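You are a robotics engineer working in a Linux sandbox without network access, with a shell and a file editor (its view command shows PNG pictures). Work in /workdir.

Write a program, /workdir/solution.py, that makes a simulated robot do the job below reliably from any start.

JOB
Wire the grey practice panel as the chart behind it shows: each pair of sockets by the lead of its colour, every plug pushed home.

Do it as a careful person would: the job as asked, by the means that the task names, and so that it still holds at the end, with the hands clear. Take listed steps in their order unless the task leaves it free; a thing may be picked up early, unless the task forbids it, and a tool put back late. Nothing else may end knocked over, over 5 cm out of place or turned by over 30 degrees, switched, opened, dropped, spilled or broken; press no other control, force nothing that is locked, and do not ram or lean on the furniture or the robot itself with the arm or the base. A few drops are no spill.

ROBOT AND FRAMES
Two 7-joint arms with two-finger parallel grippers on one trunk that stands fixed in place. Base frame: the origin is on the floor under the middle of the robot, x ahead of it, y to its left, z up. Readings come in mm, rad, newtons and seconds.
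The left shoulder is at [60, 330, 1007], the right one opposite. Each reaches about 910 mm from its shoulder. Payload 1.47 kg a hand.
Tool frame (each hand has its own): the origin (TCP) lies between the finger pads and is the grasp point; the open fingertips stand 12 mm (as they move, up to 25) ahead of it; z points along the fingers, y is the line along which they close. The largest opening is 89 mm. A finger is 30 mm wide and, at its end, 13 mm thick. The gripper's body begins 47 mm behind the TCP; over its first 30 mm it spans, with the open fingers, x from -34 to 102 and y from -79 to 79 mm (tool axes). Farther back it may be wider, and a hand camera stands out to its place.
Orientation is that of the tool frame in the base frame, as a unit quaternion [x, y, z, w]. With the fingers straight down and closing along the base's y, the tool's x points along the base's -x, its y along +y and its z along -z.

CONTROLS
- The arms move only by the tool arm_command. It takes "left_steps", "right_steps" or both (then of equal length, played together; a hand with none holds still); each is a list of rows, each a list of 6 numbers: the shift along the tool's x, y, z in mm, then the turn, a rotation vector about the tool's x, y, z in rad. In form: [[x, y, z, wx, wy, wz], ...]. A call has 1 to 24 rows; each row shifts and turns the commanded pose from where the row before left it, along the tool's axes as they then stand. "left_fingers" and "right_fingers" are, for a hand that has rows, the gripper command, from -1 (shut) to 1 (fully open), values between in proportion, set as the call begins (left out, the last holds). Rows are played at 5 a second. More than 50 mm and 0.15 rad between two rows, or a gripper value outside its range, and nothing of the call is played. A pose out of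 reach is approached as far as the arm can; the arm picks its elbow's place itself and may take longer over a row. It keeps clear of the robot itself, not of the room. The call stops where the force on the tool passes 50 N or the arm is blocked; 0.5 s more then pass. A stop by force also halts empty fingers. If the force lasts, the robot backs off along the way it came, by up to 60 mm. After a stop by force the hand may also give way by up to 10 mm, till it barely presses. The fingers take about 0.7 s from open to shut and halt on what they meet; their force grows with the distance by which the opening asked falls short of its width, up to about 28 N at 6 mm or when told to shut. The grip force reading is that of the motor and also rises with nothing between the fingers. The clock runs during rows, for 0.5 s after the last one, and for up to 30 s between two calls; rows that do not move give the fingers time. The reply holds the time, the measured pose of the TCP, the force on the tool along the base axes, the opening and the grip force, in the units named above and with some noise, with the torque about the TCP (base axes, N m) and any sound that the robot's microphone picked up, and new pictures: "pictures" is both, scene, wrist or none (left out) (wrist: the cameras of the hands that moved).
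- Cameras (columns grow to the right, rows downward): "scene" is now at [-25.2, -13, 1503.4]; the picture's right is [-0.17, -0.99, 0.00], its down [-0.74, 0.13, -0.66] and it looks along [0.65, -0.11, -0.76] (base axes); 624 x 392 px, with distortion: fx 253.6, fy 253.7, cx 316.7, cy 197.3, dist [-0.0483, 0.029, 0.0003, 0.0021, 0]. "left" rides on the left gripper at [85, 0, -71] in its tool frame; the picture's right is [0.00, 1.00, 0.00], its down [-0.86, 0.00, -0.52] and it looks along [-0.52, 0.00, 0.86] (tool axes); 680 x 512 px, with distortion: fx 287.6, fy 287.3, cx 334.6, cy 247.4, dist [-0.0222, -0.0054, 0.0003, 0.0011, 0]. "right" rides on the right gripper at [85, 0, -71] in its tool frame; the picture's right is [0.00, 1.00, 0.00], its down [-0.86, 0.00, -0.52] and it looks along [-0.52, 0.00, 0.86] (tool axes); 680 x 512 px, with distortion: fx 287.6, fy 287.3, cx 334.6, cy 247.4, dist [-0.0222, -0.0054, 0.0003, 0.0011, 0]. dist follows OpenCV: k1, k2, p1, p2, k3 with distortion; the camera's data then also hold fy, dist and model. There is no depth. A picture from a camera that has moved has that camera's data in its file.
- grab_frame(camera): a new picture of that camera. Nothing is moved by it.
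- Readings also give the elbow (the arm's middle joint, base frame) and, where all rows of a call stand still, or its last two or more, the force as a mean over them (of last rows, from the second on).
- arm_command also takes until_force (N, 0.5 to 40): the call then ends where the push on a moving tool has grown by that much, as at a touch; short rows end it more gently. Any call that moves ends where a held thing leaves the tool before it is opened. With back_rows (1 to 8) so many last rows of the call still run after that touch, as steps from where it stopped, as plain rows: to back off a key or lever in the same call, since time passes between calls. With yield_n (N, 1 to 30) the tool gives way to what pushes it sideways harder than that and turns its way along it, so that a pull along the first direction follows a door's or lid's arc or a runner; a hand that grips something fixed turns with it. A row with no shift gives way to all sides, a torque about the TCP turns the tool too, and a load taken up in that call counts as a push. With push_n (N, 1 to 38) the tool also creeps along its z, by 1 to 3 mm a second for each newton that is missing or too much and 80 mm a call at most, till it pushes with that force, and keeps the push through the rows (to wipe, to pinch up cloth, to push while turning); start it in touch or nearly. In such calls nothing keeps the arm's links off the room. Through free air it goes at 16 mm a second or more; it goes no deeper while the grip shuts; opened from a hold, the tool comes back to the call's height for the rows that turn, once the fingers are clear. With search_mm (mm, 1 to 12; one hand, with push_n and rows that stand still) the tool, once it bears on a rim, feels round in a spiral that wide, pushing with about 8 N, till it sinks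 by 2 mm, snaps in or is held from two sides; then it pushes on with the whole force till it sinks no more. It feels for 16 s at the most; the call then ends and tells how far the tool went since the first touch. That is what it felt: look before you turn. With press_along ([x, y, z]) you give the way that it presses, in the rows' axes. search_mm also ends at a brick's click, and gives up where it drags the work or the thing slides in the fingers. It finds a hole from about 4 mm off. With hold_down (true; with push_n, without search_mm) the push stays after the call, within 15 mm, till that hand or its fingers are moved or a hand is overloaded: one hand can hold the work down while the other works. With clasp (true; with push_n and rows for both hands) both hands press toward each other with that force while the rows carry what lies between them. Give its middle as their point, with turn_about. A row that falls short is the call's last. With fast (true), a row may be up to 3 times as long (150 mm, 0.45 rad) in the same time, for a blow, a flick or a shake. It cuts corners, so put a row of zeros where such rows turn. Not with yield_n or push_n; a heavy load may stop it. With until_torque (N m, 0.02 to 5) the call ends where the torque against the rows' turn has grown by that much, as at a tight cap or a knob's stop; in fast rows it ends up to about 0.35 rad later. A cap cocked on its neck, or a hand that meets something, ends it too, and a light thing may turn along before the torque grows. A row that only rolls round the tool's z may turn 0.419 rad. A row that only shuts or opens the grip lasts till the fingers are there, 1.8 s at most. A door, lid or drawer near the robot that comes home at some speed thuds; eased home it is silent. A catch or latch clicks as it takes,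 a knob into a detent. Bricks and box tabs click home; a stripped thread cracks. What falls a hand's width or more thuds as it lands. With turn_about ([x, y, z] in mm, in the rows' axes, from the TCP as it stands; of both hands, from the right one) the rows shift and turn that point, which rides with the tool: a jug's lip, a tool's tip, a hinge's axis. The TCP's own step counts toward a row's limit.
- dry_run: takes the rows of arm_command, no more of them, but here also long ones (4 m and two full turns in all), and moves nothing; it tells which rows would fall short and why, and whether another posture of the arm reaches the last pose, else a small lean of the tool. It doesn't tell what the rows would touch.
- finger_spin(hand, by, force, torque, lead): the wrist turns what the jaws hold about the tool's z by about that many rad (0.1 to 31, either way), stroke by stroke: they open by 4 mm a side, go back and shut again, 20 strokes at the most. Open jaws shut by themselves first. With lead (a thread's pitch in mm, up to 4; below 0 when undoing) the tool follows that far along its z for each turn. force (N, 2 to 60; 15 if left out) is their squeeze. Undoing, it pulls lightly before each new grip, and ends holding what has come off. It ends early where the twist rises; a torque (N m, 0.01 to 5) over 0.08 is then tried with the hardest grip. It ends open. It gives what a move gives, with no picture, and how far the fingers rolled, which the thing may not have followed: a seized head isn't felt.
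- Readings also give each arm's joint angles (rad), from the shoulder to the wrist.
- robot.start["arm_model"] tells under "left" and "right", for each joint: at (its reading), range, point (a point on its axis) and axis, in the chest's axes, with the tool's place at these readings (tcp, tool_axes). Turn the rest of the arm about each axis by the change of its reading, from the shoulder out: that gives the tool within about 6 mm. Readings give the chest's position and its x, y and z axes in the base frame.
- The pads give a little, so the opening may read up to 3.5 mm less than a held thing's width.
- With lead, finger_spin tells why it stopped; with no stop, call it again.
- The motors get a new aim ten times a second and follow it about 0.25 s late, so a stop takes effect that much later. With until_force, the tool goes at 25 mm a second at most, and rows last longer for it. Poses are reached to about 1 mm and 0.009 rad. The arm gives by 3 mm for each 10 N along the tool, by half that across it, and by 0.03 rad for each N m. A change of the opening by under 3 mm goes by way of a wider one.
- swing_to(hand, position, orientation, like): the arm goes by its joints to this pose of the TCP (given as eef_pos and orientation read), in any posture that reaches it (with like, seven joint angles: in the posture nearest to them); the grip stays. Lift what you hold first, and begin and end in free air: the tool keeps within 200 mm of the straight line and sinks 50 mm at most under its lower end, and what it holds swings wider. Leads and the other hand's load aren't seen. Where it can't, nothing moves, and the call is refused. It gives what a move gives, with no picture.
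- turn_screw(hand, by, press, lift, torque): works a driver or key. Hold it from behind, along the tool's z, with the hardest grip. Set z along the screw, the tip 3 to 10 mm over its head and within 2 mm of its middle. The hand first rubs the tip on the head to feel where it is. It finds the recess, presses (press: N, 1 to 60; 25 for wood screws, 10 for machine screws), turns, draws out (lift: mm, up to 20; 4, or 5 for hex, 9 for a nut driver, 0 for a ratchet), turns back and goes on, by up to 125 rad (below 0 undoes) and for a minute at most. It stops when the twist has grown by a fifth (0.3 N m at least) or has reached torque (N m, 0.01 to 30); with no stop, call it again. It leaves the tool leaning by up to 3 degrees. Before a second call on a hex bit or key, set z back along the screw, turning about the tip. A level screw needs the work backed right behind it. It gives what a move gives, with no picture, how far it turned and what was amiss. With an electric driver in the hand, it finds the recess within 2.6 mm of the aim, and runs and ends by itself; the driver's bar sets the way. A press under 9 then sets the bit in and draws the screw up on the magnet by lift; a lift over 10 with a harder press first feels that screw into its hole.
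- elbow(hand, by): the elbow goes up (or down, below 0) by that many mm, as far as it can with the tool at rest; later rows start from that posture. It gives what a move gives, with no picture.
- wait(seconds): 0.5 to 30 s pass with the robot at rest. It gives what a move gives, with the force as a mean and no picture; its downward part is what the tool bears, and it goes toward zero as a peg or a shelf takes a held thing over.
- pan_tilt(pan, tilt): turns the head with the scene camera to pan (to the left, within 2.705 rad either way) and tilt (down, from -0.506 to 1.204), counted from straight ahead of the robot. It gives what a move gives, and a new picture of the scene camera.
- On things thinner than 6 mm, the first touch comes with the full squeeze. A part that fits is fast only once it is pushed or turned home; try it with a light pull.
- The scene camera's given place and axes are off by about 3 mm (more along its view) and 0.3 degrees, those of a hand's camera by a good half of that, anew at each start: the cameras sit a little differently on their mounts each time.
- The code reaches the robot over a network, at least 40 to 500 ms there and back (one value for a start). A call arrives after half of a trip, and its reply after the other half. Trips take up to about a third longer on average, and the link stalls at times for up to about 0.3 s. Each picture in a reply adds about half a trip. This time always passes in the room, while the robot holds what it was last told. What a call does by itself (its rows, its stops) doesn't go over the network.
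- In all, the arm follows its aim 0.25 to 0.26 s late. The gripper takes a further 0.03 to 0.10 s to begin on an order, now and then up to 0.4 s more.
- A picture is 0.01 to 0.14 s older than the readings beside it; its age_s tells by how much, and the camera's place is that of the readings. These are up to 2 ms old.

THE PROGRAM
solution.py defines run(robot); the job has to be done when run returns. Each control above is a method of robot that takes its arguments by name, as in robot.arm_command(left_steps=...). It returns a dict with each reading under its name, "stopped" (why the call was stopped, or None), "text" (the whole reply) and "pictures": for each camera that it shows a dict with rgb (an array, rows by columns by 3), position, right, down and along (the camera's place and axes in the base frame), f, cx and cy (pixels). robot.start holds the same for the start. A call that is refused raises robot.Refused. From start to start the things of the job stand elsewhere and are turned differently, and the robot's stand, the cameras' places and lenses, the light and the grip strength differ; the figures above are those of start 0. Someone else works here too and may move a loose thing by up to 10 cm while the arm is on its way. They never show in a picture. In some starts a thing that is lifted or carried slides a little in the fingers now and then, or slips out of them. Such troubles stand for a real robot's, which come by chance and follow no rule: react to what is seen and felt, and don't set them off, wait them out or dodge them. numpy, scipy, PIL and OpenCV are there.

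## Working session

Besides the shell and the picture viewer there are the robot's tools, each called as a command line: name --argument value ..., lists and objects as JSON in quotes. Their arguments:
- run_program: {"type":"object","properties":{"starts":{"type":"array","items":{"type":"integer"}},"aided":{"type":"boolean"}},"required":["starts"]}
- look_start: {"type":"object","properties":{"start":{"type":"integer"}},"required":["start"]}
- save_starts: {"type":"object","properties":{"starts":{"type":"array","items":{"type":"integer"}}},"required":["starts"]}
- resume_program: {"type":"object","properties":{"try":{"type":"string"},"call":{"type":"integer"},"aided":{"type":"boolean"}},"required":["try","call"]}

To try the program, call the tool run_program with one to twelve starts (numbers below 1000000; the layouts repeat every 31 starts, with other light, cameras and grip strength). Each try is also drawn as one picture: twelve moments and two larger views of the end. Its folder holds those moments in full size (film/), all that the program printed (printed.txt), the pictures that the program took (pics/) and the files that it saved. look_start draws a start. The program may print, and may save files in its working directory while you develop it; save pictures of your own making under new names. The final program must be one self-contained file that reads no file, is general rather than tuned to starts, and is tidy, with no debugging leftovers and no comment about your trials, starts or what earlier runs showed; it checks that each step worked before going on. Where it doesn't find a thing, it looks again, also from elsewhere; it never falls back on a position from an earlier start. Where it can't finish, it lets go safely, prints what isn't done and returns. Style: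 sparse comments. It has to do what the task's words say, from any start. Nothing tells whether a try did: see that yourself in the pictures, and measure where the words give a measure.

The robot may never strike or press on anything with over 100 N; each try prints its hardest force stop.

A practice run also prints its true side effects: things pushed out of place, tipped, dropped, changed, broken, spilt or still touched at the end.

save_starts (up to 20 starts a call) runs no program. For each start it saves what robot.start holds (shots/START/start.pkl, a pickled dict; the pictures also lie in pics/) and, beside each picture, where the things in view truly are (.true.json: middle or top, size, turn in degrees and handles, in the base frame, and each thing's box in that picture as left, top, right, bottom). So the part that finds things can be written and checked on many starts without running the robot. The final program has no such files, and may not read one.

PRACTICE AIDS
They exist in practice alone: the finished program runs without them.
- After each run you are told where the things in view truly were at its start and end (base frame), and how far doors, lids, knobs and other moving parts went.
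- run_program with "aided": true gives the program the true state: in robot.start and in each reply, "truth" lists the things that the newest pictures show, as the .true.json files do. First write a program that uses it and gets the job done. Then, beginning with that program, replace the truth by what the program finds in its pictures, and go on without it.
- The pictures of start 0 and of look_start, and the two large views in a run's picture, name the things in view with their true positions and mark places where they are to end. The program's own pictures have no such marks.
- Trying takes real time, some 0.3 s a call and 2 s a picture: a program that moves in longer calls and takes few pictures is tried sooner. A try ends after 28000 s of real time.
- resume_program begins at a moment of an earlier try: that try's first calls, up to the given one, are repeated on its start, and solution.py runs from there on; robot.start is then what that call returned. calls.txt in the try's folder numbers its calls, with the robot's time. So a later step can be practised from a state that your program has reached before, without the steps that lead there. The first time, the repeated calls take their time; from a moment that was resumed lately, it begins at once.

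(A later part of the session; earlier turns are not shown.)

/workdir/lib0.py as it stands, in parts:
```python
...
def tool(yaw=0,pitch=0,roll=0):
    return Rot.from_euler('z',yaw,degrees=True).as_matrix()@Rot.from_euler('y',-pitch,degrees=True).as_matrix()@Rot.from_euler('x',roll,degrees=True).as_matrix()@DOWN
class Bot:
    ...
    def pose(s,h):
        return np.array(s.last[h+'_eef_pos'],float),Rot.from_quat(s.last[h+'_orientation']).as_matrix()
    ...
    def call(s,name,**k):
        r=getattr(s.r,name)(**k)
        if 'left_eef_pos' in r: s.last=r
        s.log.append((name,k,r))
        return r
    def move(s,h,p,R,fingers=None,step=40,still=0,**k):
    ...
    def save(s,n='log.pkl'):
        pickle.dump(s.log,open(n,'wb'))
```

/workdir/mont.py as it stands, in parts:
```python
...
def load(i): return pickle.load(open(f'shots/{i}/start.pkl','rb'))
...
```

run_program --starts '[2]' --aided true

```text
start 2: the program ran to its end; ended at 24 s after 12 calls; force stops 0; side effects: none; picture: runs/004_start2/film.png
truly, at the start (base frame, mm): blue lead middle [381.0, 198.0, 744.0]; blue plug middle [480.0, 214.0, 746.0], turned -91.0 degrees; blue plug middle [480.0, 178.0, 746.0], turned -88.0 degrees; red lead middle [459.0, 222.0, 743.0]; red plug middle [561.0, 231.0, 746.0], turned -92.0 degrees; red plug middle [555.0, 196.0, 746.0], turned -94.0 degrees; yellow lead middle [398.0, 49.0, 743.0]; yellow plug middle [498.0, 54.0, 746.0], turned -97.0 degrees; yellow plug middle [493.0, 19.0, 746.0], turned -97.0 degrees; orange lead middle [394.0, -84.0, 743.0]; orange plug middle [483.0, -38.0, 746.0], turned -73.0 degrees; orange plug middle [493.0, -72.0, 746.0], turned -73.0 degrees; green lead middle [404.0, -179.0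, 743.0]; green plug middle [495.0, -137.0, 746.0], turned -76.0 degrees; green plug middle [503.0, -171.0, 746.0], turned -76.0 degrees; practice panel middle [637.0, -11.0, 807.0], turned -89.0 degrees
truly, at the end (base frame, mm): blue lead middle [381.0, 198.0, 744.0]; blue plug middle [480.0, 214.0, 746.0], turned -91.0 degrees; blue plug middle [480.0, 178.0, 746.0], turned -88.0 degrees; red lead middle [459.0, 222.0, 743.0]; red plug middle [561.0, 231.0, 746.0], turned -92.0 degrees; red plug middle [555.0, 196.0, 746.0], turned -94.0 degrees; yellow lead middle [398.0, 49.0, 743.0]; yellow plug middle [498.0, 54.0, 746.0], turned -97.0 degrees; yellow plug middle [493.0, 19.0, 746.0], turned -97.0 degrees; orange lead middle [394.0, -84.0, 743.0]; orange plug middle [483.0, -38.0, 746.0], turned -73.0 degrees; orange plug middle [493.0, -72.0, 746.0], turned -73.0 degrees; green lead middle [404.0, -179.0, 743.0]; green plug middle [495.0, -137.0, 746.0], turned -76.0 degrees; green plug middle [503.0, -171.0, 746.0], turned -76.0 degrees; practice panel middle [637.0, -11.0, 807.0], turned -89.0 degrees
ime_s: 5.9
left_eef_pos: [347.2, 379.6, 1049.6]
left_orientation: [0.0, 1.0, 0.0, 0.0]
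left_ft_force: [-0.2, -0.8, 0.7]
left_ft_torque: [-0.01, -0.02, 0.01]
left_grip_width: 88.8
left_grip_force: 0.1
left_joint angles: [0.838, -0.902, -0.649, 2.339, -0.496, 1.592, -2.754]
left_elbow: [-54.5, 503.0, 1220.4]
right_eef_pos: [345.8, -380.6, 1051.7]
right_orientation: [0.0, 1.0, 0.0, 0.0]
right_ft_force: [0.4, 0.1, -1.0]
right_ft_torque: [0.01, 0.04, 0.0]
right_grip_width: 88.8
right_grip_force: 0.1
right_joint angles: [0.716, -0.843, -0.588, 2.342, -0.428, 1.552, -2.836]
right_elbow: [-63.8, -477.9, 1236.1]
chest position: [-0.2, 0.2, 1007.0]
chest axes: [[1.0, 0.0, 0.0], [0.0, 1.0, 0.0], [0.0, 0.0, 1.0]]
head pan, tilt: [-0.002, 0.752]
move right [520 -11 980] err [ 1.8  1.8 -1.4] [0. 0. 0.] None F [-0.2, -0.4, 0.8] w 88.8 t 9.5
time_s: 9.5
left_eef_pos: [347.2, 379.4, 1049.5]
left_orientation: [0.0, 1.0, 0.0, 0.0]
left_ft_force: [0.7, -0.5, 0.1]
left_ft_torque: [-0.01, -0.01, 0.0]
left_grip_width: 88.8
left_grip_force: 0.1
left_joint angles: [0.838, -0.902, -0.649, 2.339, -0.496, 1.59, -2.754]
left_elbow: [-54.5, 503.0, 1220.4]
right_eef_pos: [521.8, -9.2, 978.6]
right_orientation: [0.0, 1.0, 0.0, 0.0]
right_ft_force: [-0.2, -0.4, 0.8]
right_ft_torque: [0.03, -0.02, 0.01]
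right_grip_width: 88.8
right_grip_force: 0.1
right_joint angles: [1.054, 0.346, -0.532, 1.614, 0.183, 1.232, -2.655]
right_elbow: [153.9, -220.3, 1266.7]
right joints allow a turn about the tool's z of: [6.109, -0.349]
chest position: [-0.2, 0.2, 1007.0]
chest axes: [[1.0, 0.0, 0.0], [0.0, 1.0, 0.0], [0.0, 0.0, 1.0]]
head pan, tilt: [-0.002, 0.752]
move right [500 -11 900] err [ 1.  -1.   1.4] [ 0.001  0.001 -0.006] None F [-0.1, -0.1, -0.3] w 30.7 t 10.8
move right [520 -11 860] err [ 1.1 -0.2 -0.1] [-0.004 -0.     0.007] None F [0.6, 0.3, 0.6] w 30.7 t 12.9
move right [ 520 -111  860] err [-0.2 -1.9 -2.1] [ 0.006 -0.002  0.002] None F [-0.1, -0.3, -0.7] w 30.7 t 14.3
move right [520  89 860] err [ 1.3  0.  -0.5] [-0.008  0.002 -0.01 ] None F [0.7, -0.6, 0.2] w 30.7 t 16.3
move right [540 -11 950] err [ 0.8 -0.1 -0.6] [ 0.007 -0.     0.009] None F [0.7, 0.4, -0.8] w 30.7 t 18.5
move right [500 -11 850] err [ 0.7  3.5 -0.1] [-0.002 -0.004  0.   ] None F [-0.3, 0.0, 0.7] w 30.7 t 21.4
move right [493 -72 800] err [-2.1  1.7  2.4] [0.003 0.005 0.002] None F [0.4, 0.1, 0.3] w 30.7 t 22.8
move right [530 -11 800] err [ 2.9 -1.4 -0.6] [-0.006  0.    -0.006] None F [0.4, 0.4, -0.3] w 10.8 t 24.1
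```

```bash
cd /workdir; ls runs/004_start2 runs/004_start2/pics; cat runs/004_start2/calls.txt | cut -c1-200; head -c 2500 runs/004_start2/printed.txt
```

```text
runs/004_start2:
calls.txt
film
film.png
log.pkl
pics
printed.txt
solution.py

runs/004_start2/pics:
000_left.json
000_left.png
000_right.json
000_right.png
000_scene.json
000_scene.png
003_scene.json
003_scene.png
004_right.json
004_right.png
005_right.json
005_right.png
006_right.json
006_right.png
008_right.json
008_right.png
009_right.json
009_right.png
010_right.json
010_right.png
012_right.json
012_right.png
013_right.json
013_right.png
014_right.json
014_right.png
014_scene.json
014_scene.png
1 1.8 s arm_command
2 4.6 s arm_command
3 5.9 s pan_tilt
4 9.5 s arm_command
5 10.8 s arm_command
6 12.9 s arm_command
7 14.3 s arm_command
8 16.3 s arm_command
9 18.5 s arm_command
10 21.4 s arm_command
11 22.8 s arm_command
12 24.1 s arm_command
[{'name': 'blue lead', 'centre': [381.0, 198.0, 744.0], 'corners': [[323.0, 212.0, 745.0], [322.0, 189.0, 742.0], [452.0, 178.0, 746.0], [452.0, 214.0, 746.0]], 'top_z': 747.0}, {'name': 'blue plug', 'centre': [480.0, 214.0, 746.0], 'size': [13.0, 13.0, 58.0], 'yaw': -91.0, 'tilt': 90, 'foot_top_z': [739.0, 754.0]}, {'name': 'blue plug', 'centre': [480.0, 178.0, 746.0], 'size': [13.0, 13.0, 58.0], 'yaw': -88.0, 'tilt': 90, 'foot_top_z': [739.0, 754.0]}, {'name': 'red lead', 'centre': [459.0, 222.0, 743.0], 'corners': [[399.0, 214.0, 742.0], [527.0, 198.0, 746.0], [533.0, 232.0, 746.0], [399.0, 241.0, 742.0]], 'top_z': 746.0}, {'name': 'red plug', 'centre': [561.0, 231.0, 746.0], 'size': [13.0, 13.0, 58.0], 'yaw': -92.0, 'tilt': 90, 'foot_top_z': [740.0, 753.0]}, {'name': 'red plug', 'centre': [555.0, 196.0, 746.0], 'size': [13.0, 13.0, 58.0], 'yaw': -94.0, 'tilt': 90, 'foot_top_z':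 [740.0, 753.0]}, {'name': 'yellow lead', 'centre': [398.0, 49.0, 743.0], 'corners': [[339.0, 44.0, 742.0], [465.0, 23.0, 746.0], [470.0, 58.0, 746.0], [340.0, 67.0, 742.0]], 'top_z': 746.0}, {'name': 'yellow plug', 'centre': [498.0, 54.0, 746.0], 'size': [13.0, 13.0, 58.0], 'yaw': -97.0, 'tilt': 90, 'foot_top_z': [740.0, 753.0]}, {'name': 'yellow plug', 'centre': [493.0, 19.0, 746.0], 'size': [13.0, 13.0, 58.0], 'yaw': -97.0, 'tilt': 90, 'foot_top_z': [740.0, 753.0]}, {'name': 'orange lead', 'centre': [394.0, -84.0, 743.0], 'corners': [[334.0, -91.0, 742.0], [342.0, -113.0, 742.0], [466.0, -80.0, 746.0], [456.0, -46.0, 746.0]], 'top_z': 746.0}, {'name': 'orange plug', 'centre': [483.0, -38.0, 746.0], 'size': [13.0, 13.0, 58.0], 'yaw': -73.0, 'tilt': 90, 'foot_top_z': [740.0, 753.0]}, {'name': 'orange plug', 'centre': [493.0, -72.0, 746.0], 'size': [13.0, 13.0, 58.0], 'yaw': -73.0, 'tilt': 90, 'foot_top_z': [740.0, 753.0]}, {'name': 'green lead', 'centre': [404.0, -179.0, 743.0], 'corners': [[346.0, -180.0, 742.0], [350.0, -207.0, 742.0], [476.0, -178.0, 746.0], [468.0, -144.0, 746.0]], 'top_z': 746.0}, {'name': 'green plug', 'centre': [495.0, -137.0, 746.0], 'size': [13.0, 13.0, 58.0], 'yaw': -76.0, 'tilt': 90, 'foot_top_z': [740.0, 753.0]}, {'name': 'green plug', 'centre': [503.0, -171.0, 746.0], 'size': [13.0, 13.0, 58.0], 'yaw': -76.0, 'tilt': 90, 'foot_top_z': [740.0, 753.0]}, {'name': 'practice panel', 'centre': [637.0, -11.0, 807.0], 'size': [360.0, 130.0, 134.0], 'yaw': -89.0, 'tilt': 0, 'foot_top_z': [740.0, 874.0]}]
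move left [ 350  380 1050] err [-2.8 -0.7 -0.4] [-0.00
```

View /workdir/runs/004_start2/film.png

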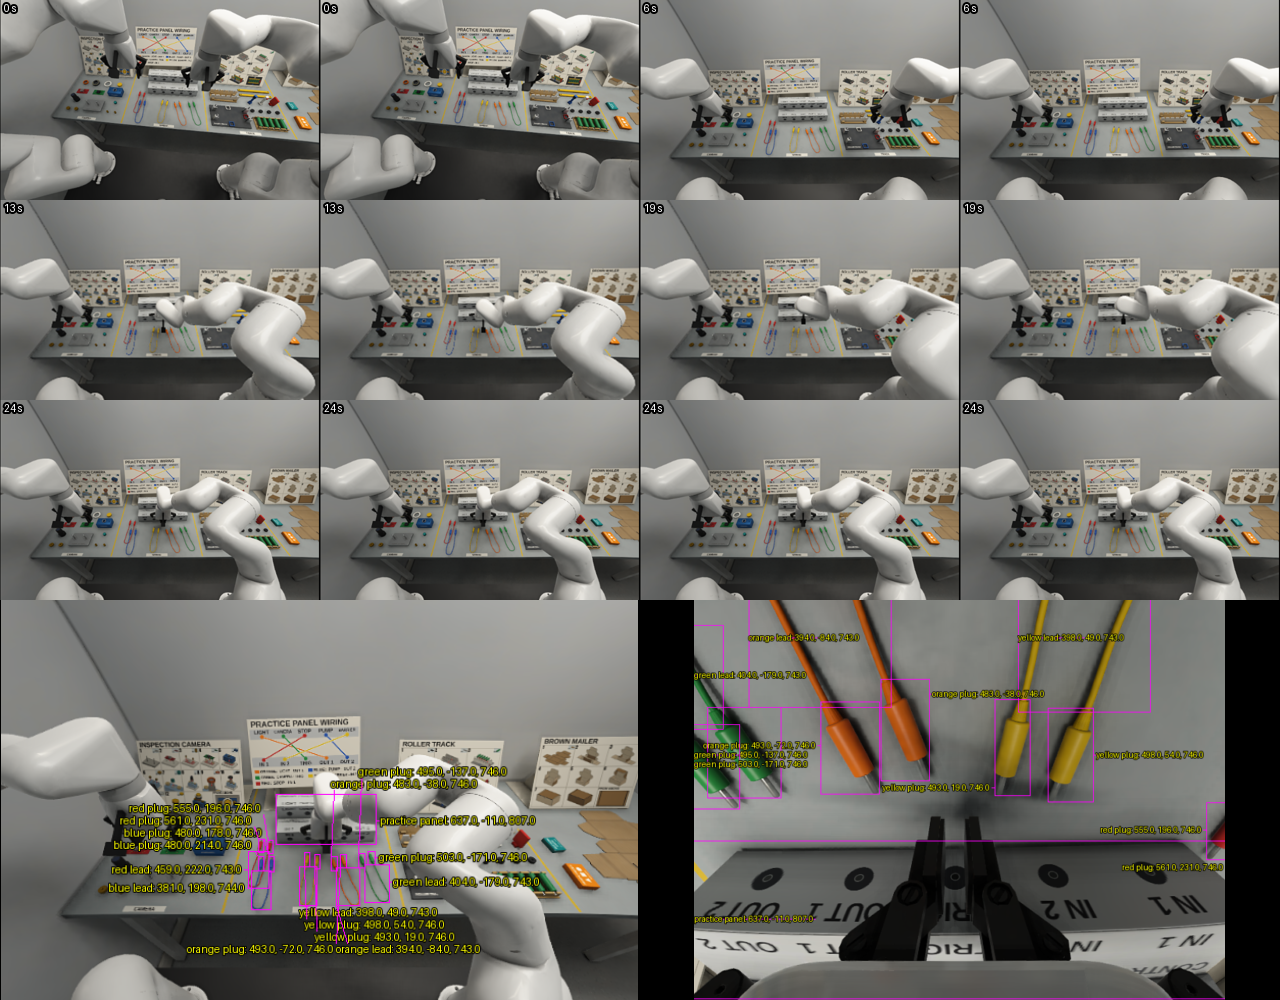

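```bash
cd /workdir; cat > tile.py <<'E'
import sys,cv2,numpy as np
# tile.py out cols scale files...
out,cols,sc=sys.argv[1],int(sys.argv[2]),float(sys.argv[3])
ims=[]
for f in sys.argv[4:]:
    im=cv2.imread(f)
    if 'right' in f.split('/')[-1] or 'left' in f.split('/')[-1]: im=im[::-1,::-1].copy()
    c=np.zeros((512,680,3),np.uint8); h,w=im.shape[:2]
    if h>512 or w>680:
        k=min(512/h,680/w); im=cv2.resize(im,None,fx=k,fy=k); h,w=im.shape[:2]
    c[:h,:w]=im[:512,:680]
    c=cv2.resize(c,None,fx=sc,fy=sc,interpolation=cv2.INTER_AREA if sc<1 else cv2.INTER_CUBIC)
    cv2.putText(c,f.split('/')[-1][:-4],(3,14),0,0.5,(255,0,255),1)
    ims.append(c)
while len(ims)%cols: ims.append(np.zeros_like(ims[0]))
cv2.imwrite(out,np.vstack([np.hstack(ims[k:k+cols]) for k in range(0,len(ims),cols)]))
E
P=runs/004_start2/pics; python3 tile.py v/a.png 3 1 $P/004_right.png $P/005_right.png $P/006_right.png $P/008_right.png $P/010_right.png $P/013_right.png
```

```text
(no output)
```

View /workdir/v/a.png

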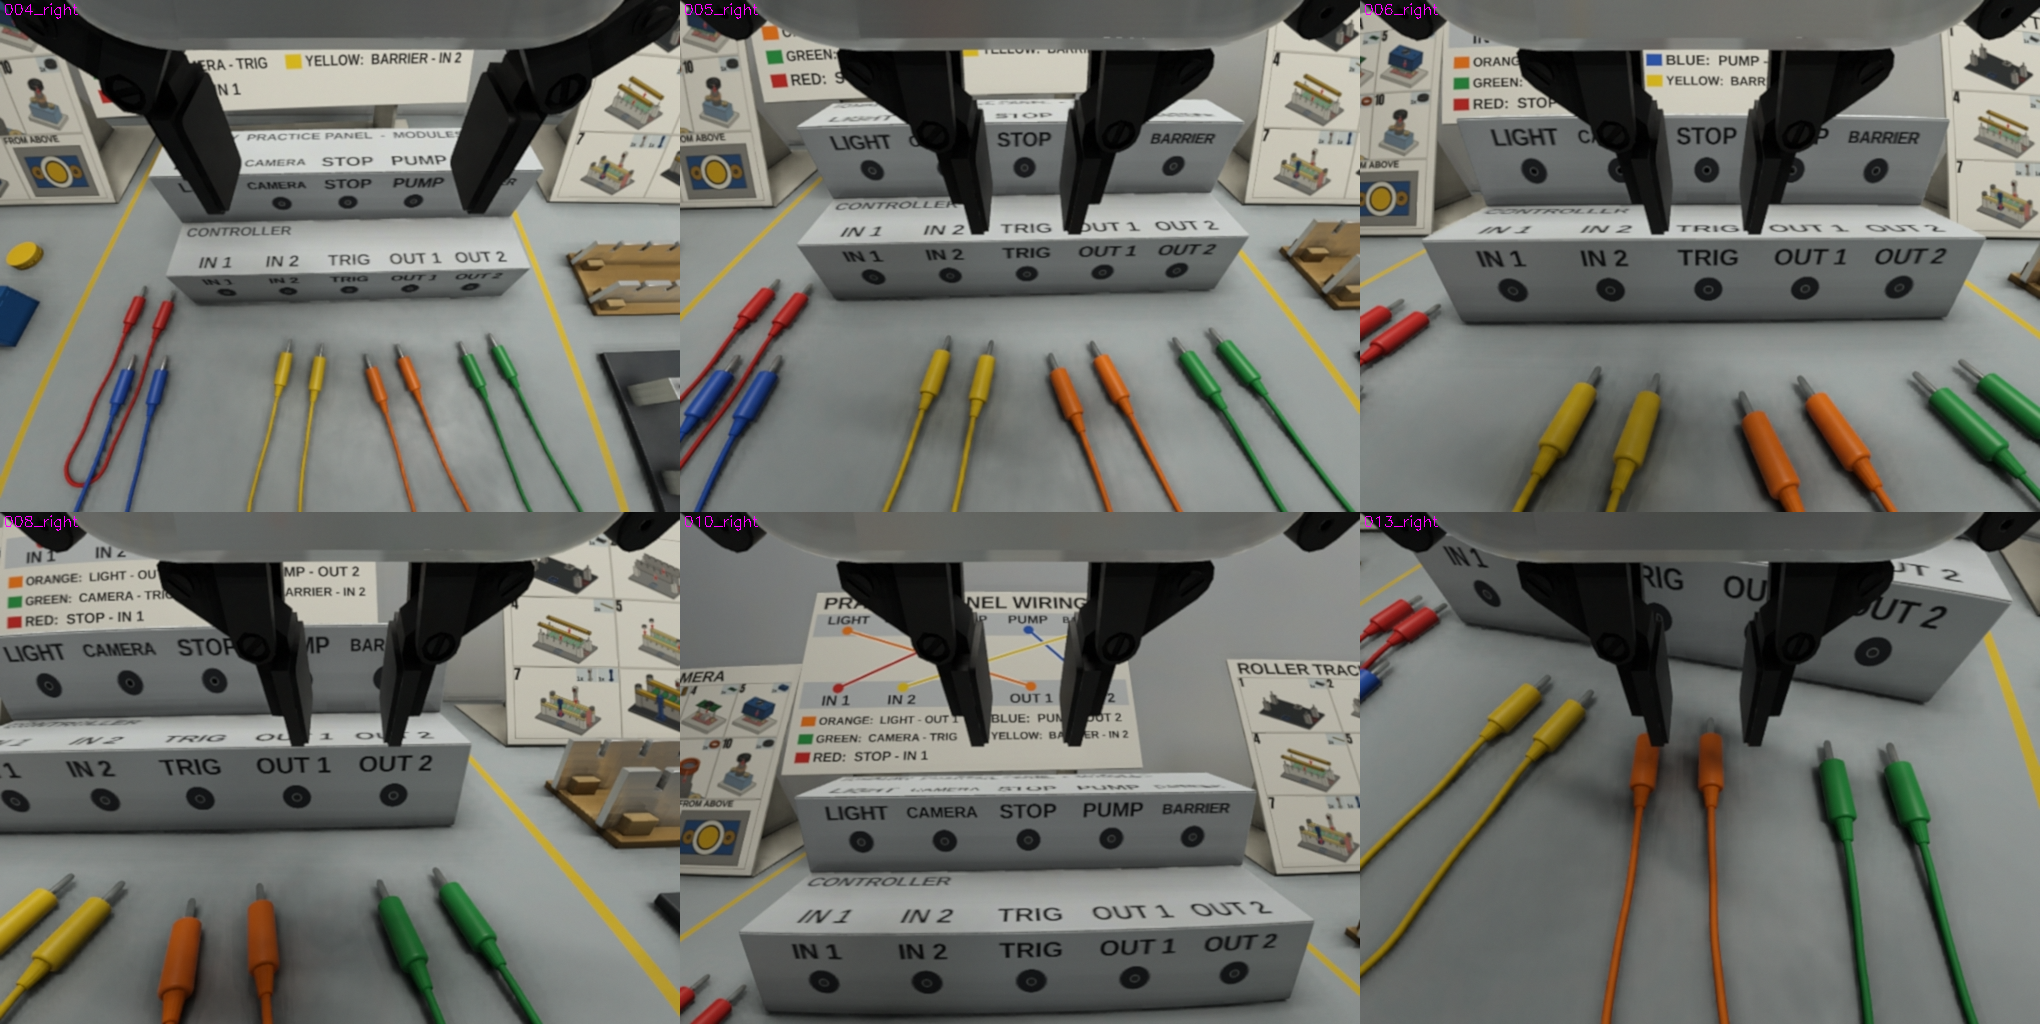

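```bash
cd /workdir; cat > geo.py <<'E'
import json,cv2,numpy as np
def cam(f):
    c=json.load(open(f+'.json')); c['rgb']=cv2.imread(f+'.png')[:,:,::-1].copy(); return c
def KD(c): return np.array([[c['f'],0,c['cx']],[0,c.get('fy',c['f']),c['cy']],[0,0,1]]),np.array(c['dist'],float)
def rays(c,uv):
    K,D=KD(c); n=cv2.undistortPoints(np.array(uv,float).reshape(-1,1,2),K,D).reshape(-1,2)
    d=n[:,:1]*c['right']+n[:,1:]*c['down']+c['along']; return d/np.linalg.norm(d,axis=1)[:,None]
def proj(c,P):
    K,D=KD(c); q=(np.array(P,float).reshape(-1,3)-c['position'])@np.array([c['right'],c['down'],c['along']]).T
    x,y=q[:,0]/q[:,2],q[:,1]/q[:,2]; r=x*x+y*y; k=1+D[0]*r+D[1]*r*r
    return np.c_[K[0,0]*(x*k+2*D[2]*x*y+D[3]*(r+2*x*x))+K[0,2],K[1,1]*(y*k+D[2]*(r+2*y*y)+2*D[3]*x*y)+K[1,2]]
def plane(c,o,u,v,us,vs,res):
    a=np.arange(us[0],us[1],res); b=np.arange(vs[0],vs[1],res); A,B=np.meshgrid(a,b)
    P=np.array(o)+A[...,None]*np.array(u)+B[...,None]*np.array(v)
    m=proj(c,P).reshape(A.shape+(2,)).astype(np.float32)
    return cv2.remap(c['rgb'],m[...,0],m[...,1],cv2.INTER_CUBIC)
E
cat > t1.py <<'E'
from geo import *
P='runs/004_start2/pics/'
obs={}
for n in ['004','005','006','008','009','010']:
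    c=cam(P+n+'_right'); g=cv2.cvtColor(c['rgb'],cv2.COLOR_RGB2GRAY).astype(float)
    for row,(x,z) in enumerate([(572,770),(637,837)]):
        for k in range(5):
            pw=np.array([x,-11+(2-k)*65,z]); 
            # iterate centroid
            for it in range(4):
                im=plane(c,pw,[0,-1,0],[0,0,-1],(-14,14.01),(-14,14.01),0.25).astype(float).mean(2)
                bg=np.percentile(im,80); m=(im<bg*0.6).astype(np.uint8)
                m=cv2.morphologyEx(m,cv2.MORPH_CLOSE,np.ones((9,9)))
                nn,l,st,ce=cv2.connectedComponentsWithStats(m)
                if nn<2: break
                j=1+np.argmax(st[1:,4]); pw=pw+np.array([0,-1,0])*(ce[j][0]*.25-14)+np.array([0,0,-1])*(ce[j][1]*.25-14)
            if nn>1 and 65<st[j,2]<92 and 60<st[j,3]<95:
                d=pw-c['position']; obs.setdefault((row,k),[]).append((np.array(c['position']),d/np.linalg.norm(d),st[j,2]*.25))
for k,v in sorted(obs.items()):
    A=sum(np.eye(3)-np.outer(d,d) for o,d,_ in v); b=sum((np.eye(3)-np.outer(d,d))@o for o,d,_ in v)
    p=np.linalg.lstsq(A,b,rcond=None)[0]
    print(k,len(v),p.round(1),[round(np.linalg.norm(np.cross(p-o,d)),2) for o,d,_ in v],[w for _,_,w in v])
c=cam(P+'013_right')
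a=np.radians(17)
im=plane(c,[493,-72,746.5],[np.cos(a),np.sin(a),0],[np.sin(a),-np.cos(a),0],(-60,40),(-50,20),0.1)
for x in range(0,1000,100): cv2.line(im,(x,0),(x,700),(0,0,255),1); cv2.putText(im,str(x//10-60),(x,12),0,0.5,(0,0,255))
for y in range(0,700,100): cv2.line(im,(0,y),(1000,y),(0,0,255),1)
c=cam(P+'006_right')
im2=plane(c,[572,-11,770],[0,-1,0],[0,0,-1],(-25,25),(-35,35),0.1)
cv2.imwrite('v/a.png',np.hstack([im,im2])[:,:,::-1])
E
python3 t1.py
```

```text
(0, 0) 5 [571.  116.8 771. ] [np.float64(0.61), np.float64(0.69), np.float64(0.08), np.float64(0.65), np.float64(0.84)] [np.float64(19.25), np.float64(19.75), np.float64(19.75), np.float64(19.25), np.float64(19.75)]
(0, 1) 6 [573.   51.2 770.7] [np.float64(0.83), np.float64(0.69), np.float64(0.34), np.float64(0.33), np.float64(0.6), np.float64(0.78)] [np.float64(18.75), np.float64(19.25), np.float64(19.25), np.float64(19.75), np.float64(18.75), np.float64(19.5)]
(0, 2) 6 [574.5 -14.6 770.9] [np.float64(0.77), np.float64(0.74), np.float64(0.41), np.float64(0.27), np.float64(0.58), np.float64(0.73)] [np.float64(18.25), np.float64(18.75), np.float64(18.75), np.float64(18.75), np.float64(18.5), np.float64(18.75)]
(0, 3) 6 [576.  -80.3 771.1] [np.float64(0.73), np.float64(0.77), np.float64(0.38), np.float64(0.21), np.float64(0.59), np.float64(0.73)] [np.float64(18.25), np.float64(18.75), np.float64(18.25), np.float64(18.75), np.float64(18.25), np.float64(18.75)]
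(0, 4) 5 [ 577.1 -146.1  771.5] [np.float64(0.35), np.float64(0.75), np.float64(0.46), np.float64(0.19), np.float64(0.78)] [np.float64(17.5), np.float64(18.25), np.float64(18.25), np.float64(18.25), np.float64(18.25)]
(1, 0) 4 [637.2 119.1 836. ] [np.float64(0.66), np.float64(0.33), np.float64(0.14), np.float64(0.63)] [np.float64(19.5), np.float64(19.5), np.float64(19.75), np.float64(19.25)]
(1, 1) 3 [637.7  52.5 836.6] [np.float64(0.54), np.float64(0.4), np.float64(0.74)] [np.float64(19.25), np.float64(19.5), np.float64(19.25)]
(1, 2) 6 [639.4 -12.9 836.6] [np.float64(0.6), np.float64(0.7), np.float64(0.37), np.float64(0.28), np.float64(0.58), np.float64(0.78)] [np.float64(18.75), np.float64(18.75), np.float64(18.75), np.float64(18.75), np.float64(18.5), np.float64(18.75)]
(1, 3) 3 [640.8 -78.5 837.1] [np.float64(0.64), np.float64(0.55), np.float64(0.57)] [np.float64(18.25), np.float64(18.25), np.float64(18.75)]
(1, 4) 4 [ 643.2 -145.   836.8] [np.float64(1.05), np.float64(0.35), np.float64(0.35), np.float64(0.6)] [np.float64(18.5), np.float64(18.25), np.float64(18.25), np.float64(18.5)]
```

View /workdir/v/a.png

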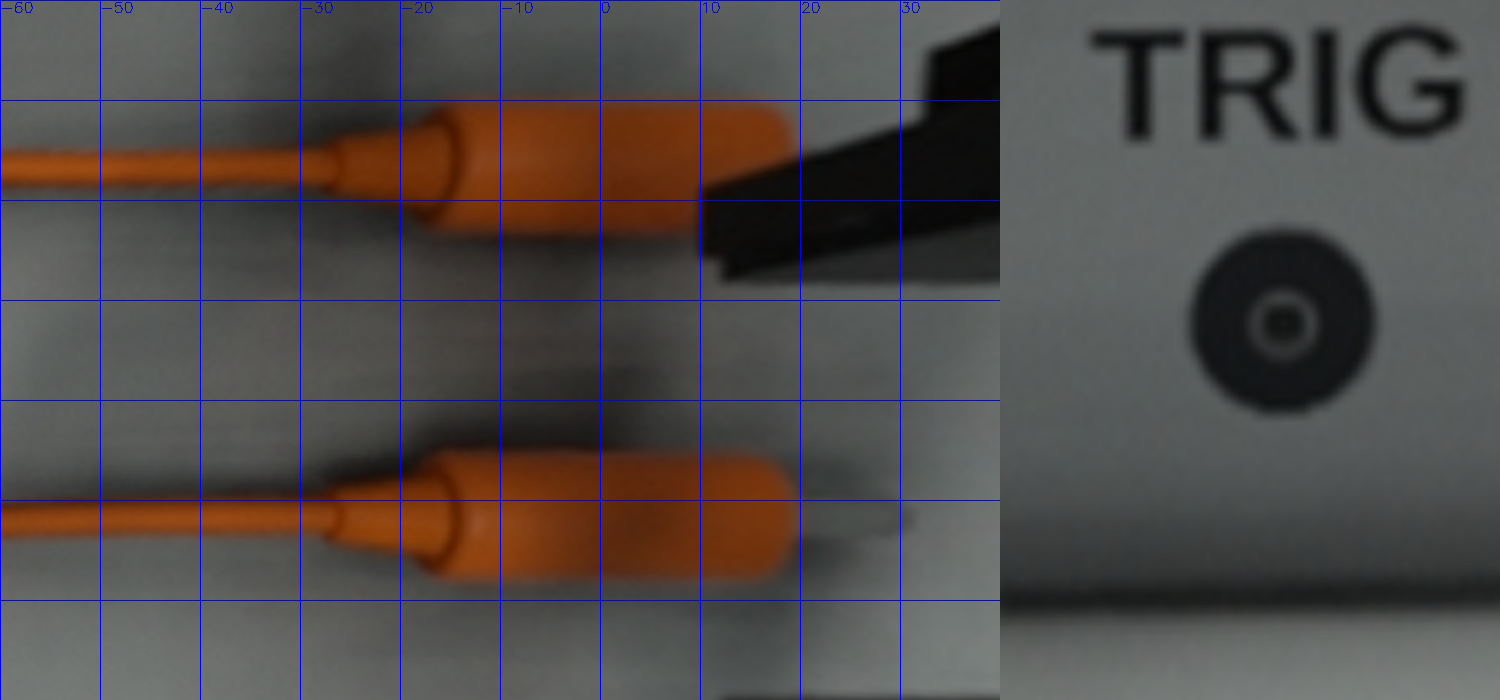

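```bash
cd /workdir; cat > e2.py <<'E'
def run(robot):
    b=Bot(robot)
    b.move('left',[350,380,1050],tool())
    b.move('right',[500,-11,850],tool(),fingers=-0.71)
    for i in range(4): b.move('right',[540,-11,785],tool())
    r=b.call('wait',seconds=1); print(b.pose('right')[0])
    for i in range(3):
        r=b.call('arm_command',right_steps=[[0,0.3,0,0,0,0]]); print(b.pose('right')[0])
    for i in range(3):
        r=b.call('arm_command',right_steps=[[0,-0.3,0,0,0,0]]); print(b.pose('right')[0])
    for i in range(3):
        r=b.call('arm_command',right_steps=[[0,0,0,0,0,0]]); print(b.pose('right')[0])
    r=b.move('right',[540,-11,755],tool(),step=2,until_force=3); print(r['text'])
    b.move('right',[540,-11,800],tool())
    a=np.radians(17); u=np.array([np.cos(a),np.sin(a),0])
    g=np.array([493,-72,0])-u*7
    b.move('right',g+[0,0,800],tool(17),fingers=-0.4)
    b.move('right',g+[0,0,775],tool(17),pictures='wrist')
    b.move('right',g+[0,0,766],tool(17),step=3,pictures='wrist')
    r=b.move('right',g+[0,0,766],tool(17),fingers=-1,still=4,pictures='wrist'); print(r['text'])
    r=b.move('right',g+[0,0,790],tool(17),step=10,pictures='wrist')
    t=np.array([576,-80.3,790]); a=np.radians(1.3); u=np.array([np.cos(a),np.sin(a),0])
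    b.move('right',t-u*55,tool(1.3),step=10,pictures='wrist')
    b.move('right',t-u*42,tool(1.3),step=10)
    b.move('right',t-u*42,tool(1.3),step=10,pictures='wrist')
    b.move('left',[540,150,800],tool(-75),pictures='wrist')
    b.save()
E
cat lib0.py e2.py > solution.py
```

```text
(no output)
```

run_program --starts '[2]' --aided true

```text
start 2: the program ran to its end; ended at 36 s after 27 calls; force stops 0; side effects: orange patch lead b is still touched; picture: runs/005_start2/film.png
truly, at the start (base frame, mm): blue lead middle [381.0, 198.0, 744.0]; blue plug middle [480.0, 214.0, 746.0], turned -91.0 degrees; blue plug middle [480.0, 178.0, 746.0], turned -88.0 degrees; red lead middle [459.0, 222.0, 743.0]; red plug middle [561.0, 231.0, 746.0], turned -92.0 degrees; red plug middle [555.0, 196.0, 746.0], turned -94.0 degrees; yellow lead middle [398.0, 49.0, 743.0]; yellow plug middle [498.0, 54.0, 746.0], turned -97.0 degrees; yellow plug middle [493.0, 19.0, 746.0], turned -97.0 degrees; orange lead middle [394.0, -84.0, 743.0]; orange plug middle [483.0, -38.0, 746.0], turned -73.0 degrees; orange plug middle [493.0, -72.0, 746.0], turned -73.0 degrees; green lead middle [404.0, -179.0, 743.0]; green plug middle [495.0, -137.0, 746.0], turned -76.0 degrees; green plug middle [503.0, -171.0, 746.0], turned -76.0 degrees; practice panel middle [637.0, -11.0, 807.0], turned -89.0 degrees
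truly, at the end (base frame, mm): blue lead middle [381.0, 198.0, 744.0]; blue plug middle [480.0, 214.0, 746.0], turned -91.0 degrees; blue plug middle [480.0, 178.0, 746.0], turned -88.0 degrees; red lead middle [459.0, 222.0, 743.0]; red plug middle [561.0, 231.0, 746.0], turned -92.0 degrees; red plug middle [555.0, 196.0, 746.0], turned -94.0 degrees; yellow lead middle [398.0, 49.0, 743.0]; yellow plug middle [498.0, 54.0, 746.0], turned -97.0 degrees; yellow plug middle [493.0, 19.0, 746.0], turned -97.0 degrees; orange lead middle [432.0, -89.0, 751.0]; orange plug middle [499.0, -22.0, 747.0], turned -65.0 degrees; orange plug middle [540.0, -81.0, 771.0], turned -89.0 degrees; green lead middle [404.0, -179.0, 743.0]; green plug middle [495.0, -137.0, 746.0], turned -76.0 degrees; green plug middle [503.0, -171.0, 746.0], turned -76.0 degrees; practice panel middle [637.0, -11.0, 807.0], turned -89.0 degrees
th: 12.6
right_grip_force: 0.0
right_joint angles: [0.855, 0.648, -0.3, 1.78, 0.262, 0.75, -2.717]
right_elbow: [215.0, -177.0, 1210.9]
right joints allow a turn about the tool's z of: [6.283, -1.047]
chest position: [-0.2, 0.2, 1007.0]
chest axes: [[1.0, 0.0, 0.0], [0.0, 1.0, 0.0], [0.0, 0.0, 1.0]]
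head pan, tilt: [0.101, 0.944]
stopped in row 12 (right hand): the force on the tool changed by as much as was asked; the commanded pose now lies on the row's line, as far along as the tool got
move right [540 -11 800] err [2.5 0.1 1. ] [0.002 0.    0.002] None F [1.2, -0.7, 1.2] w 12.6 t 21.8
move right [486.3 -74.  800. ] err [-3.4  0.4 -0.9] [ 0.003 -0.004  0.004] None F [-0.1, 0.7, -0.7] w 26.3 t 23.1
move right [486.3 -74.  775. ] err [-0.8 -0.3  0.2] [-0.007  0.005 -0.008] None F [-0.7, -0.3, -0.4] w 26.3 t 23.9
move right [486.3 -74.  766. ] err [-0.2 -0.9 -0.6] [ 0.003 -0.004  0.002] None F [-0.1, -0.3, -0.3] w 26.3 t 25.4
move right [486.3 -74.  766. ] err [ 1.3  0.  -0.5] [ 0.003 -0.004  0.   ] None F [-0.2, -0.5, 0.0] w 12.6 t 27.1
time_s: 27.1
left_eef_pos: [347.8, 378.9, 1049.9]
left_orientation: [0.0, 1.0, 0.0, 0.0]
left_ft_force: [-0.8, -0.5, -0.1]
left_mean force: [-0.07, -0.26, 0.29]
left_ft_torque: [-0.03, 0.01, 0.03]
left_grip_width: 88.8
left_grip_force: 0.0
left_joint angles: [0.84, -0.901, -0.651, 2.335, -0.494, 1.59, -2.754]
left_elbow: [-51.7, 502.8, 1219.2]
right_eef_pos: [487.6, -74.0, 765.5]
right_orientation: [-0.148, 0.989, 0.001, 0.002]
right_ft_force: [-0.2, -0.5, 0.0]
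right_mean force: [-0.17, -0.23, 0.05]
right_ft_torque: [0.0, 0.0, 0.02]
right_grip_width: 12.6
right_grip_force: 27.6
right_joint angles: [0.735, 0.426, -0.194, 2.133, 0.145, 0.592, -3.002]
right_elbow: [192.9, -222.2, 1254.0]
right joints allow a turn about the tool's z of: [6.283, -0.873]
chest position: [-0.2, 0.2, 1007.0]
chest axes: [[1.0, 0.0, 0.0], [0.0, 1.0, 0.0], [0.0, 0.0, 1.0]]
head pan, tilt: [0.101, 0.944]
move right [486.3 -74.  790. ] err [ 1.  -0.1  1. ] [0.001 0.006 0.   ] None F [-0.1, 0.7, -0.4] w 12.6 t 28.4
move right [521.  -81.5 790. ] err [-0.5 -0.6  0.4] [-0.004 -0.    -0.001] None F [0.0, -0.9, -0.4] w 12.6 t 29.9
move right [534.  -81.3 790. ] err [ 0.1  0.9 -1. ] [0.006 0.    0.001] None F [0.4, 0.4, 0.5] w 12.6 t 31.0
move right [534.  -81.3 790. ] err [ 0.2 -0.   0.6] [-0.004 -0.    -0.001] None F [0.8, -0.1, -0.8] w 12.6 t 32.0
move left [540 150 800] err [-32.6  42.8  44.3] [ 0.002 -0.001  0.224] None F [0.0, 0.0, 0.6] w 88.8 t 35.7
```

```bash
cd /workdir; grep -v -e '^left_' -e chest -e head runs/005_start2/printed.txt | head -40; P=runs/005_start2/pics; ls $P; python3 tile.py v/a.png 3 1 $(ls $P/0[1-9]*t.png | tail -6)
```

```text
move left [ 350  380 1050] err [-2.6 -0.6 -0.1] [0. 0. 0.] None F [-0.5, -1.0, -0.9] w 88.8 t 2.6
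move right [500 -11 850] err [-2.6 -2.7  3.2] [-0.004  0.002  0.   ] None F [-0.2, 0.0, 0.2] w 12.6 t 4.8
move right [540 -11 785] err [ 2.   2.4 -4.9] [ 0.006 -0.004  0.002] None F [-0.1, 0.1, 0.1] w 12.6 t 6.1
move right [540 -11 785] err [-0.5  0.1  0.6] [-0.004  0.002  0.   ] None F [0.0, -0.8, 0.7] w 12.6 t 6.9
move right [540 -11 785] err [ 0.5 -1.2  0.5] [0.    0.002 0.   ] None F [-0.7, 0.0, -0.1] w 12.6 t 7.7
move right [540 -11 785] err [0.  1.5 0.6] [0.    0.002 0.002] None F [0.6, 0.3, 0.6] w 12.6 t 8.6
[540.1  -9.8 785.6]
[540.1  -9.8 785.6]
[541.2  -8.7 785.5]
[542.3  -8.6 785.5]
[542.2  -8.5 785.6]
[542.3  -8.5 785.6]
[542.3  -9.7 785.4]
[542.3  -9.6 785.5]
[542.3  -9.6 785.4]
[542.2  -9.6 785.4]
move right [540 -11 755] err [ 0.2  1.  10.5] [ 0.    -0.004 -0.006] stopped in row 12 (right hand): the force on the tool changed by as much as was asked; the commanded pose now lies on the row's line, as far along as the tool got F [0.1, -0.4, 1.6] w 12.6 t 20.8
time_s: 20.8
right_eef_pos: [540.2, -10.0, 765.5]
right_orientation: [0.003, 1.0, 0.0, 0.002]
right_ft_force: [0.1, -0.4, 1.6]
right_ft_torque: [-0.01, 0.0, 0.02]
right_grip_width: 12.6
right_grip_force: 0.0
right_joint angles: [0.855, 0.648, -0.3, 1.78, 0.262, 0.75, -2.717]
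right_elbow: [215.0, -177.0, 1210.9]
right joints allow a turn about the tool's z of: [6.283, -1.047]
stopped in row 12 (right hand): the force on the tool changed by as much as was asked; the commanded pose now lies on the row's line, as far along as the tool got
move right [540 -11 800] err [2.5 0.1 1. ] [0.002 0.    0.002] None F [1.2, -0.7, 1.2] w 12.6 t 21.8
move right [486.3 -74.  800. ] err [-3.4  0.4 -0.9] [ 0.003 -0.004  0.004] None F [-0.1, 0.7, -0.7] w 26.3 t 23.1
move right [486.3 -74.  775. ] err [-0.8 -0.3  0.2] [-0.007  0.005 -0.008] None F [-0.7, -0.3, -0.4] w 26.3 t 23.9
move right [486.3 -74.  766. ] err [-0.2 -0.9 -0.6] [ 0.003 -0.004  0.002] None F [-0.1, -0.3, -0.3] w 26.3 t 25.4
move right [486.3 -74.  766. ] err [ 1.3  0.  -0.5] [ 0.003 -0.004  0.   ] None F [-0.2, -0.5, 0.0] w 12.6 t 27.1
time_s: 27.1
right_eef_pos: [487.6, -74.0, 765.5]
right_orientation: [-0.148, 0.989, 0.001, 0.002]
right_ft_force: [-0.2, -0.5, 0.0]
right_mean force: [-0.17, -0.23, 0.05]
right_ft_torque: [0.0, 0.0, 0.02]
right_grip_width: 12.6
000_left.json
000_left.png
000_right.json
000_right.png
000_scene.json
000_scene.png
024_right.json
024_right.png
025_right.json
025_right.png
026_right.json
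026_right.png
027_right.json
027_right.png
029_right.json
029_right.png
031_right.json
031_right.png
032_left.json
032_left.png
```

View /workdir/v/a.png

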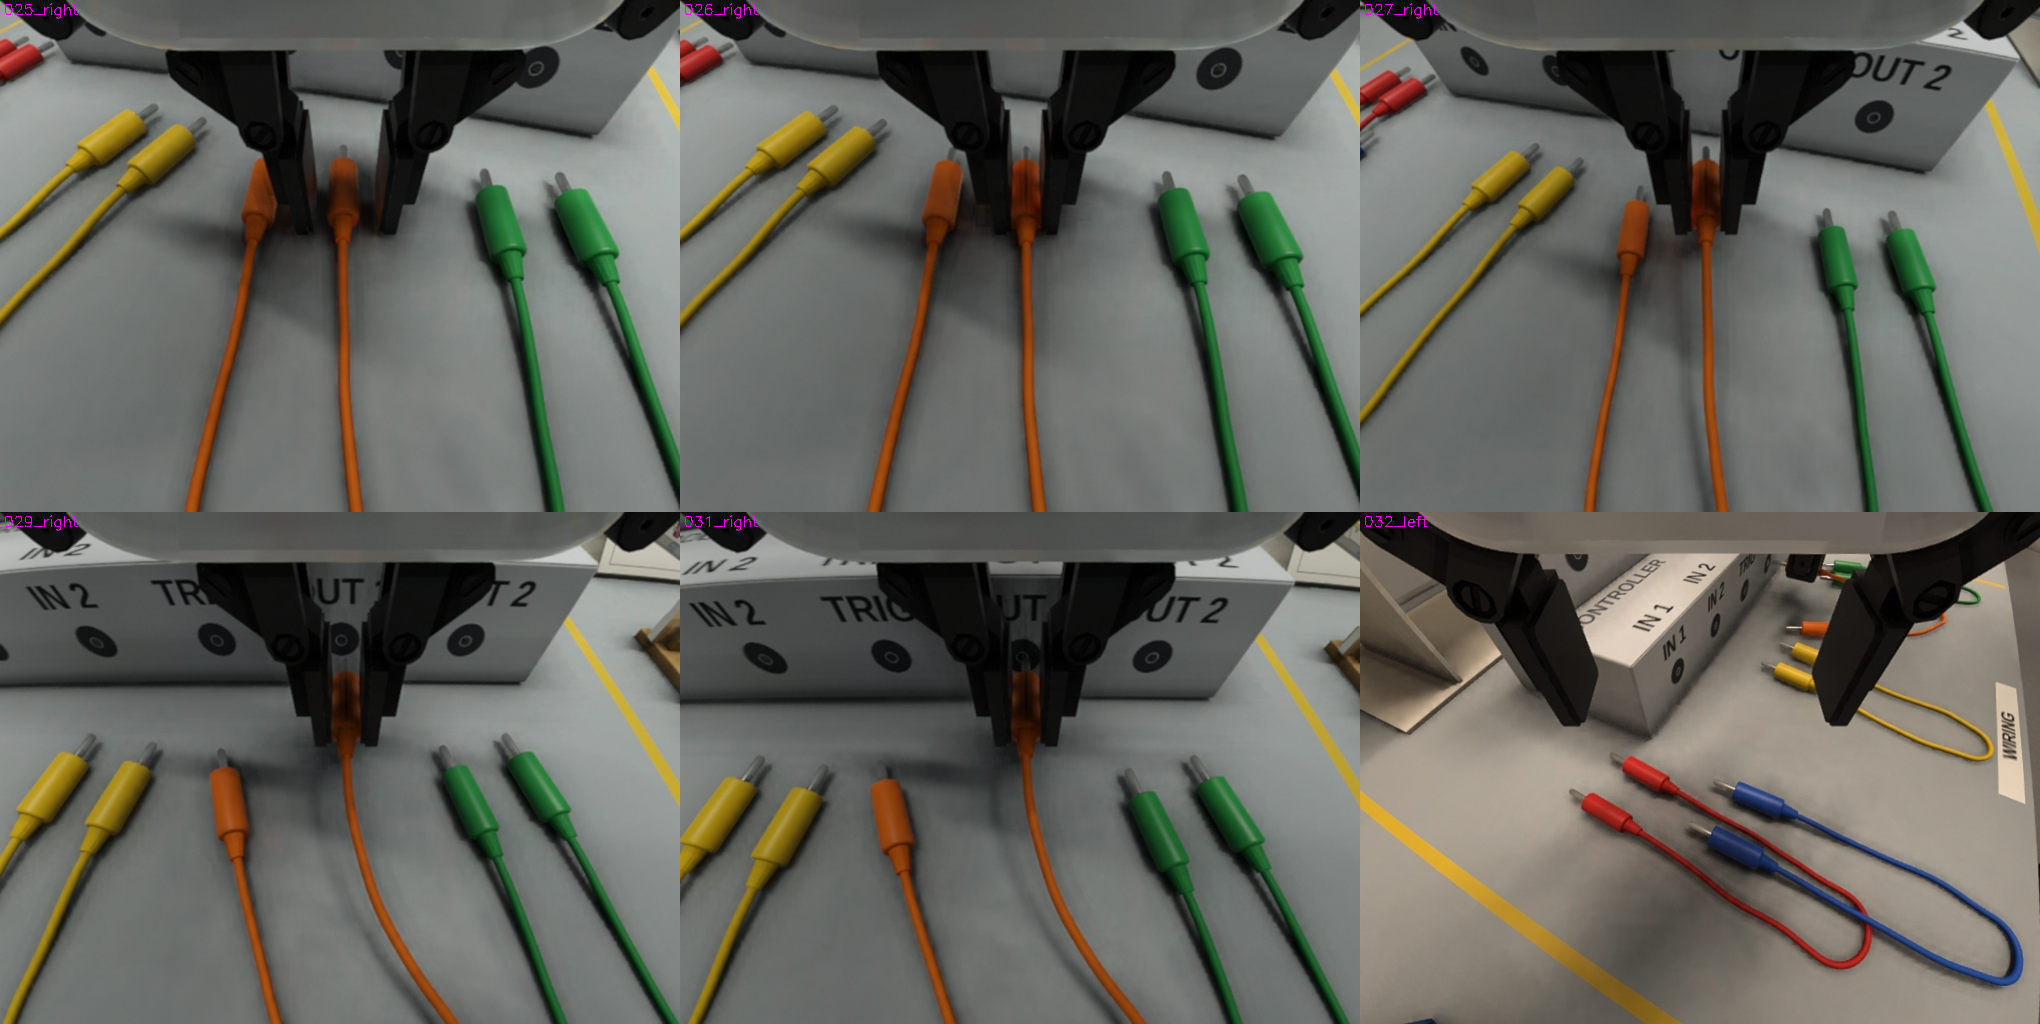

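```bash
cd /workdir; cat > lib0.py <<'E'
import numpy as np, cv2, pickle
from scipy.spatial.transform import Rotation as Rot
DOWN=np.array([[-1.,0,0],[0,1,0],[0,0,-1]])
def tool(yaw=0,pitch=0,roll=0):
    return Rot.from_euler('z',yaw,degrees=True).as_matrix()@Rot.from_euler('y',-pitch,degrees=True).as_matrix()@Rot.from_euler('x',roll,degrees=True).as_matrix()@DOWN
class Bot:
    def __init__(s,robot):
        s.r=robot; s.last=robot.start; s.log=[]
        s.cmd={h:s.pose(h) for h in('left','right')}
    def pose(s,h):
        return np.array(s.last[h+'_eef_pos'],float),Rot.from_quat(s.last[h+'_orientation']).as_matrix()
    def rows(s,h,p,R,step=40,turn=0.12):
        p0,R0=s.cmd[h]; p=np.array(p,float)
        w=Rot.from_matrix(R0.T@R).as_rotvec()
        n=int(max(1,np.ceil(np.linalg.norm(p-p0)/step),np.ceil(np.linalg.norm(w)/turn)))
        out=[]
        for i in range(n):
            Ri=R0@Rot.from_rotvec(w*i/n).as_matrix()
            out.append([float(v) for v in np.r_[Ri.T@(p-p0)/n,w/n]])
        return out
    def call(s,name,**k):
        r=getattr(s.r,name)(**k)
        if 'left_eef_pos' in r: s.last=r
        s.log.append((name,k,r))
        return r
    def move(s,h,p,R,fingers=None,step=40,still=0,**k):
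        rows=s.rows(h,p,R,step)+[[0]*6]*still
        while rows:
            a={h+'_steps':rows[:24]}; rows=rows[24:]
            if fingers is not None: a[h+'_fingers']=fingers
            r=s.call('arm_command',**a,**(k if not rows else {}))
            if r['stopped']: break
        pp,RR=s.pose(h)
        s.cmd[h]=(pp,RR) if r['stopped'] else (np.array(p,float),R)
        print('move',h,np.round(p,1),'err',np.round(pp-p,1),np.round(Rot.from_matrix(RR@R.T).as_rotvec(),3),(r['stopped'] or '')[:60],'F',r.get(h+'_mean force',r[h+'_ft_force']),'T',r[h+'_ft_torque'],'w',r[h+'_grip_width'],'t',r['time_s'],s.extra(r))
        return r
    def extra(s,r):
        return [l for l in r['text'].split('\n') if not l.startswith(('left','right','chest','head','time_s','stopped in'))]
    def plugs(s,r,name='plug'):
        for t in r.get('truth') or []:
            if name in t['name']: print('   ',t['name'],t['centre'],t.get('yaw'),t.get('tilt'))
    def save(s,n='log.pkl'):
        pickle.dump(s.log,open(n,'wb'))
E
cat > e3.py <<'E'
def run(robot):
    b=Bot(robot)
    p,R=b.pose('right'); a=np.radians(1.3); u=np.array([np.cos(a),np.sin(a),0])
    for d in [2,4,6,8,10,12,14,16,18,20,22,24,26,28,30]:
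        r=b.move('right',p+u*d,R,still=3,**({'pictures':'wrist'} if d%6==0 else {}))
        b.plugs(r,'orange plug') if d%6==0 else 0
        if r['right_mean force'][0]<-20: break
    print(r['text'])
    p,R=b.pose('right')
    for d in [0,-1,-2,-3]:
        r=b.move('right',p+u*d,R,still=3)
    p,R=b.pose('right')
    r=b.move('right',p,R,fingers=-0.4,still=3,pictures='wrist'); b.plugs(r,'orange plug')
    r=b.move('right',p+[-10,0,40],R,pictures='wrist'); b.plugs(r,'orange plug'); b.plugs(r,'panel')
    b.save()
E
cat lib0.py e3.py > solution.py
```

```text
(no output)
```

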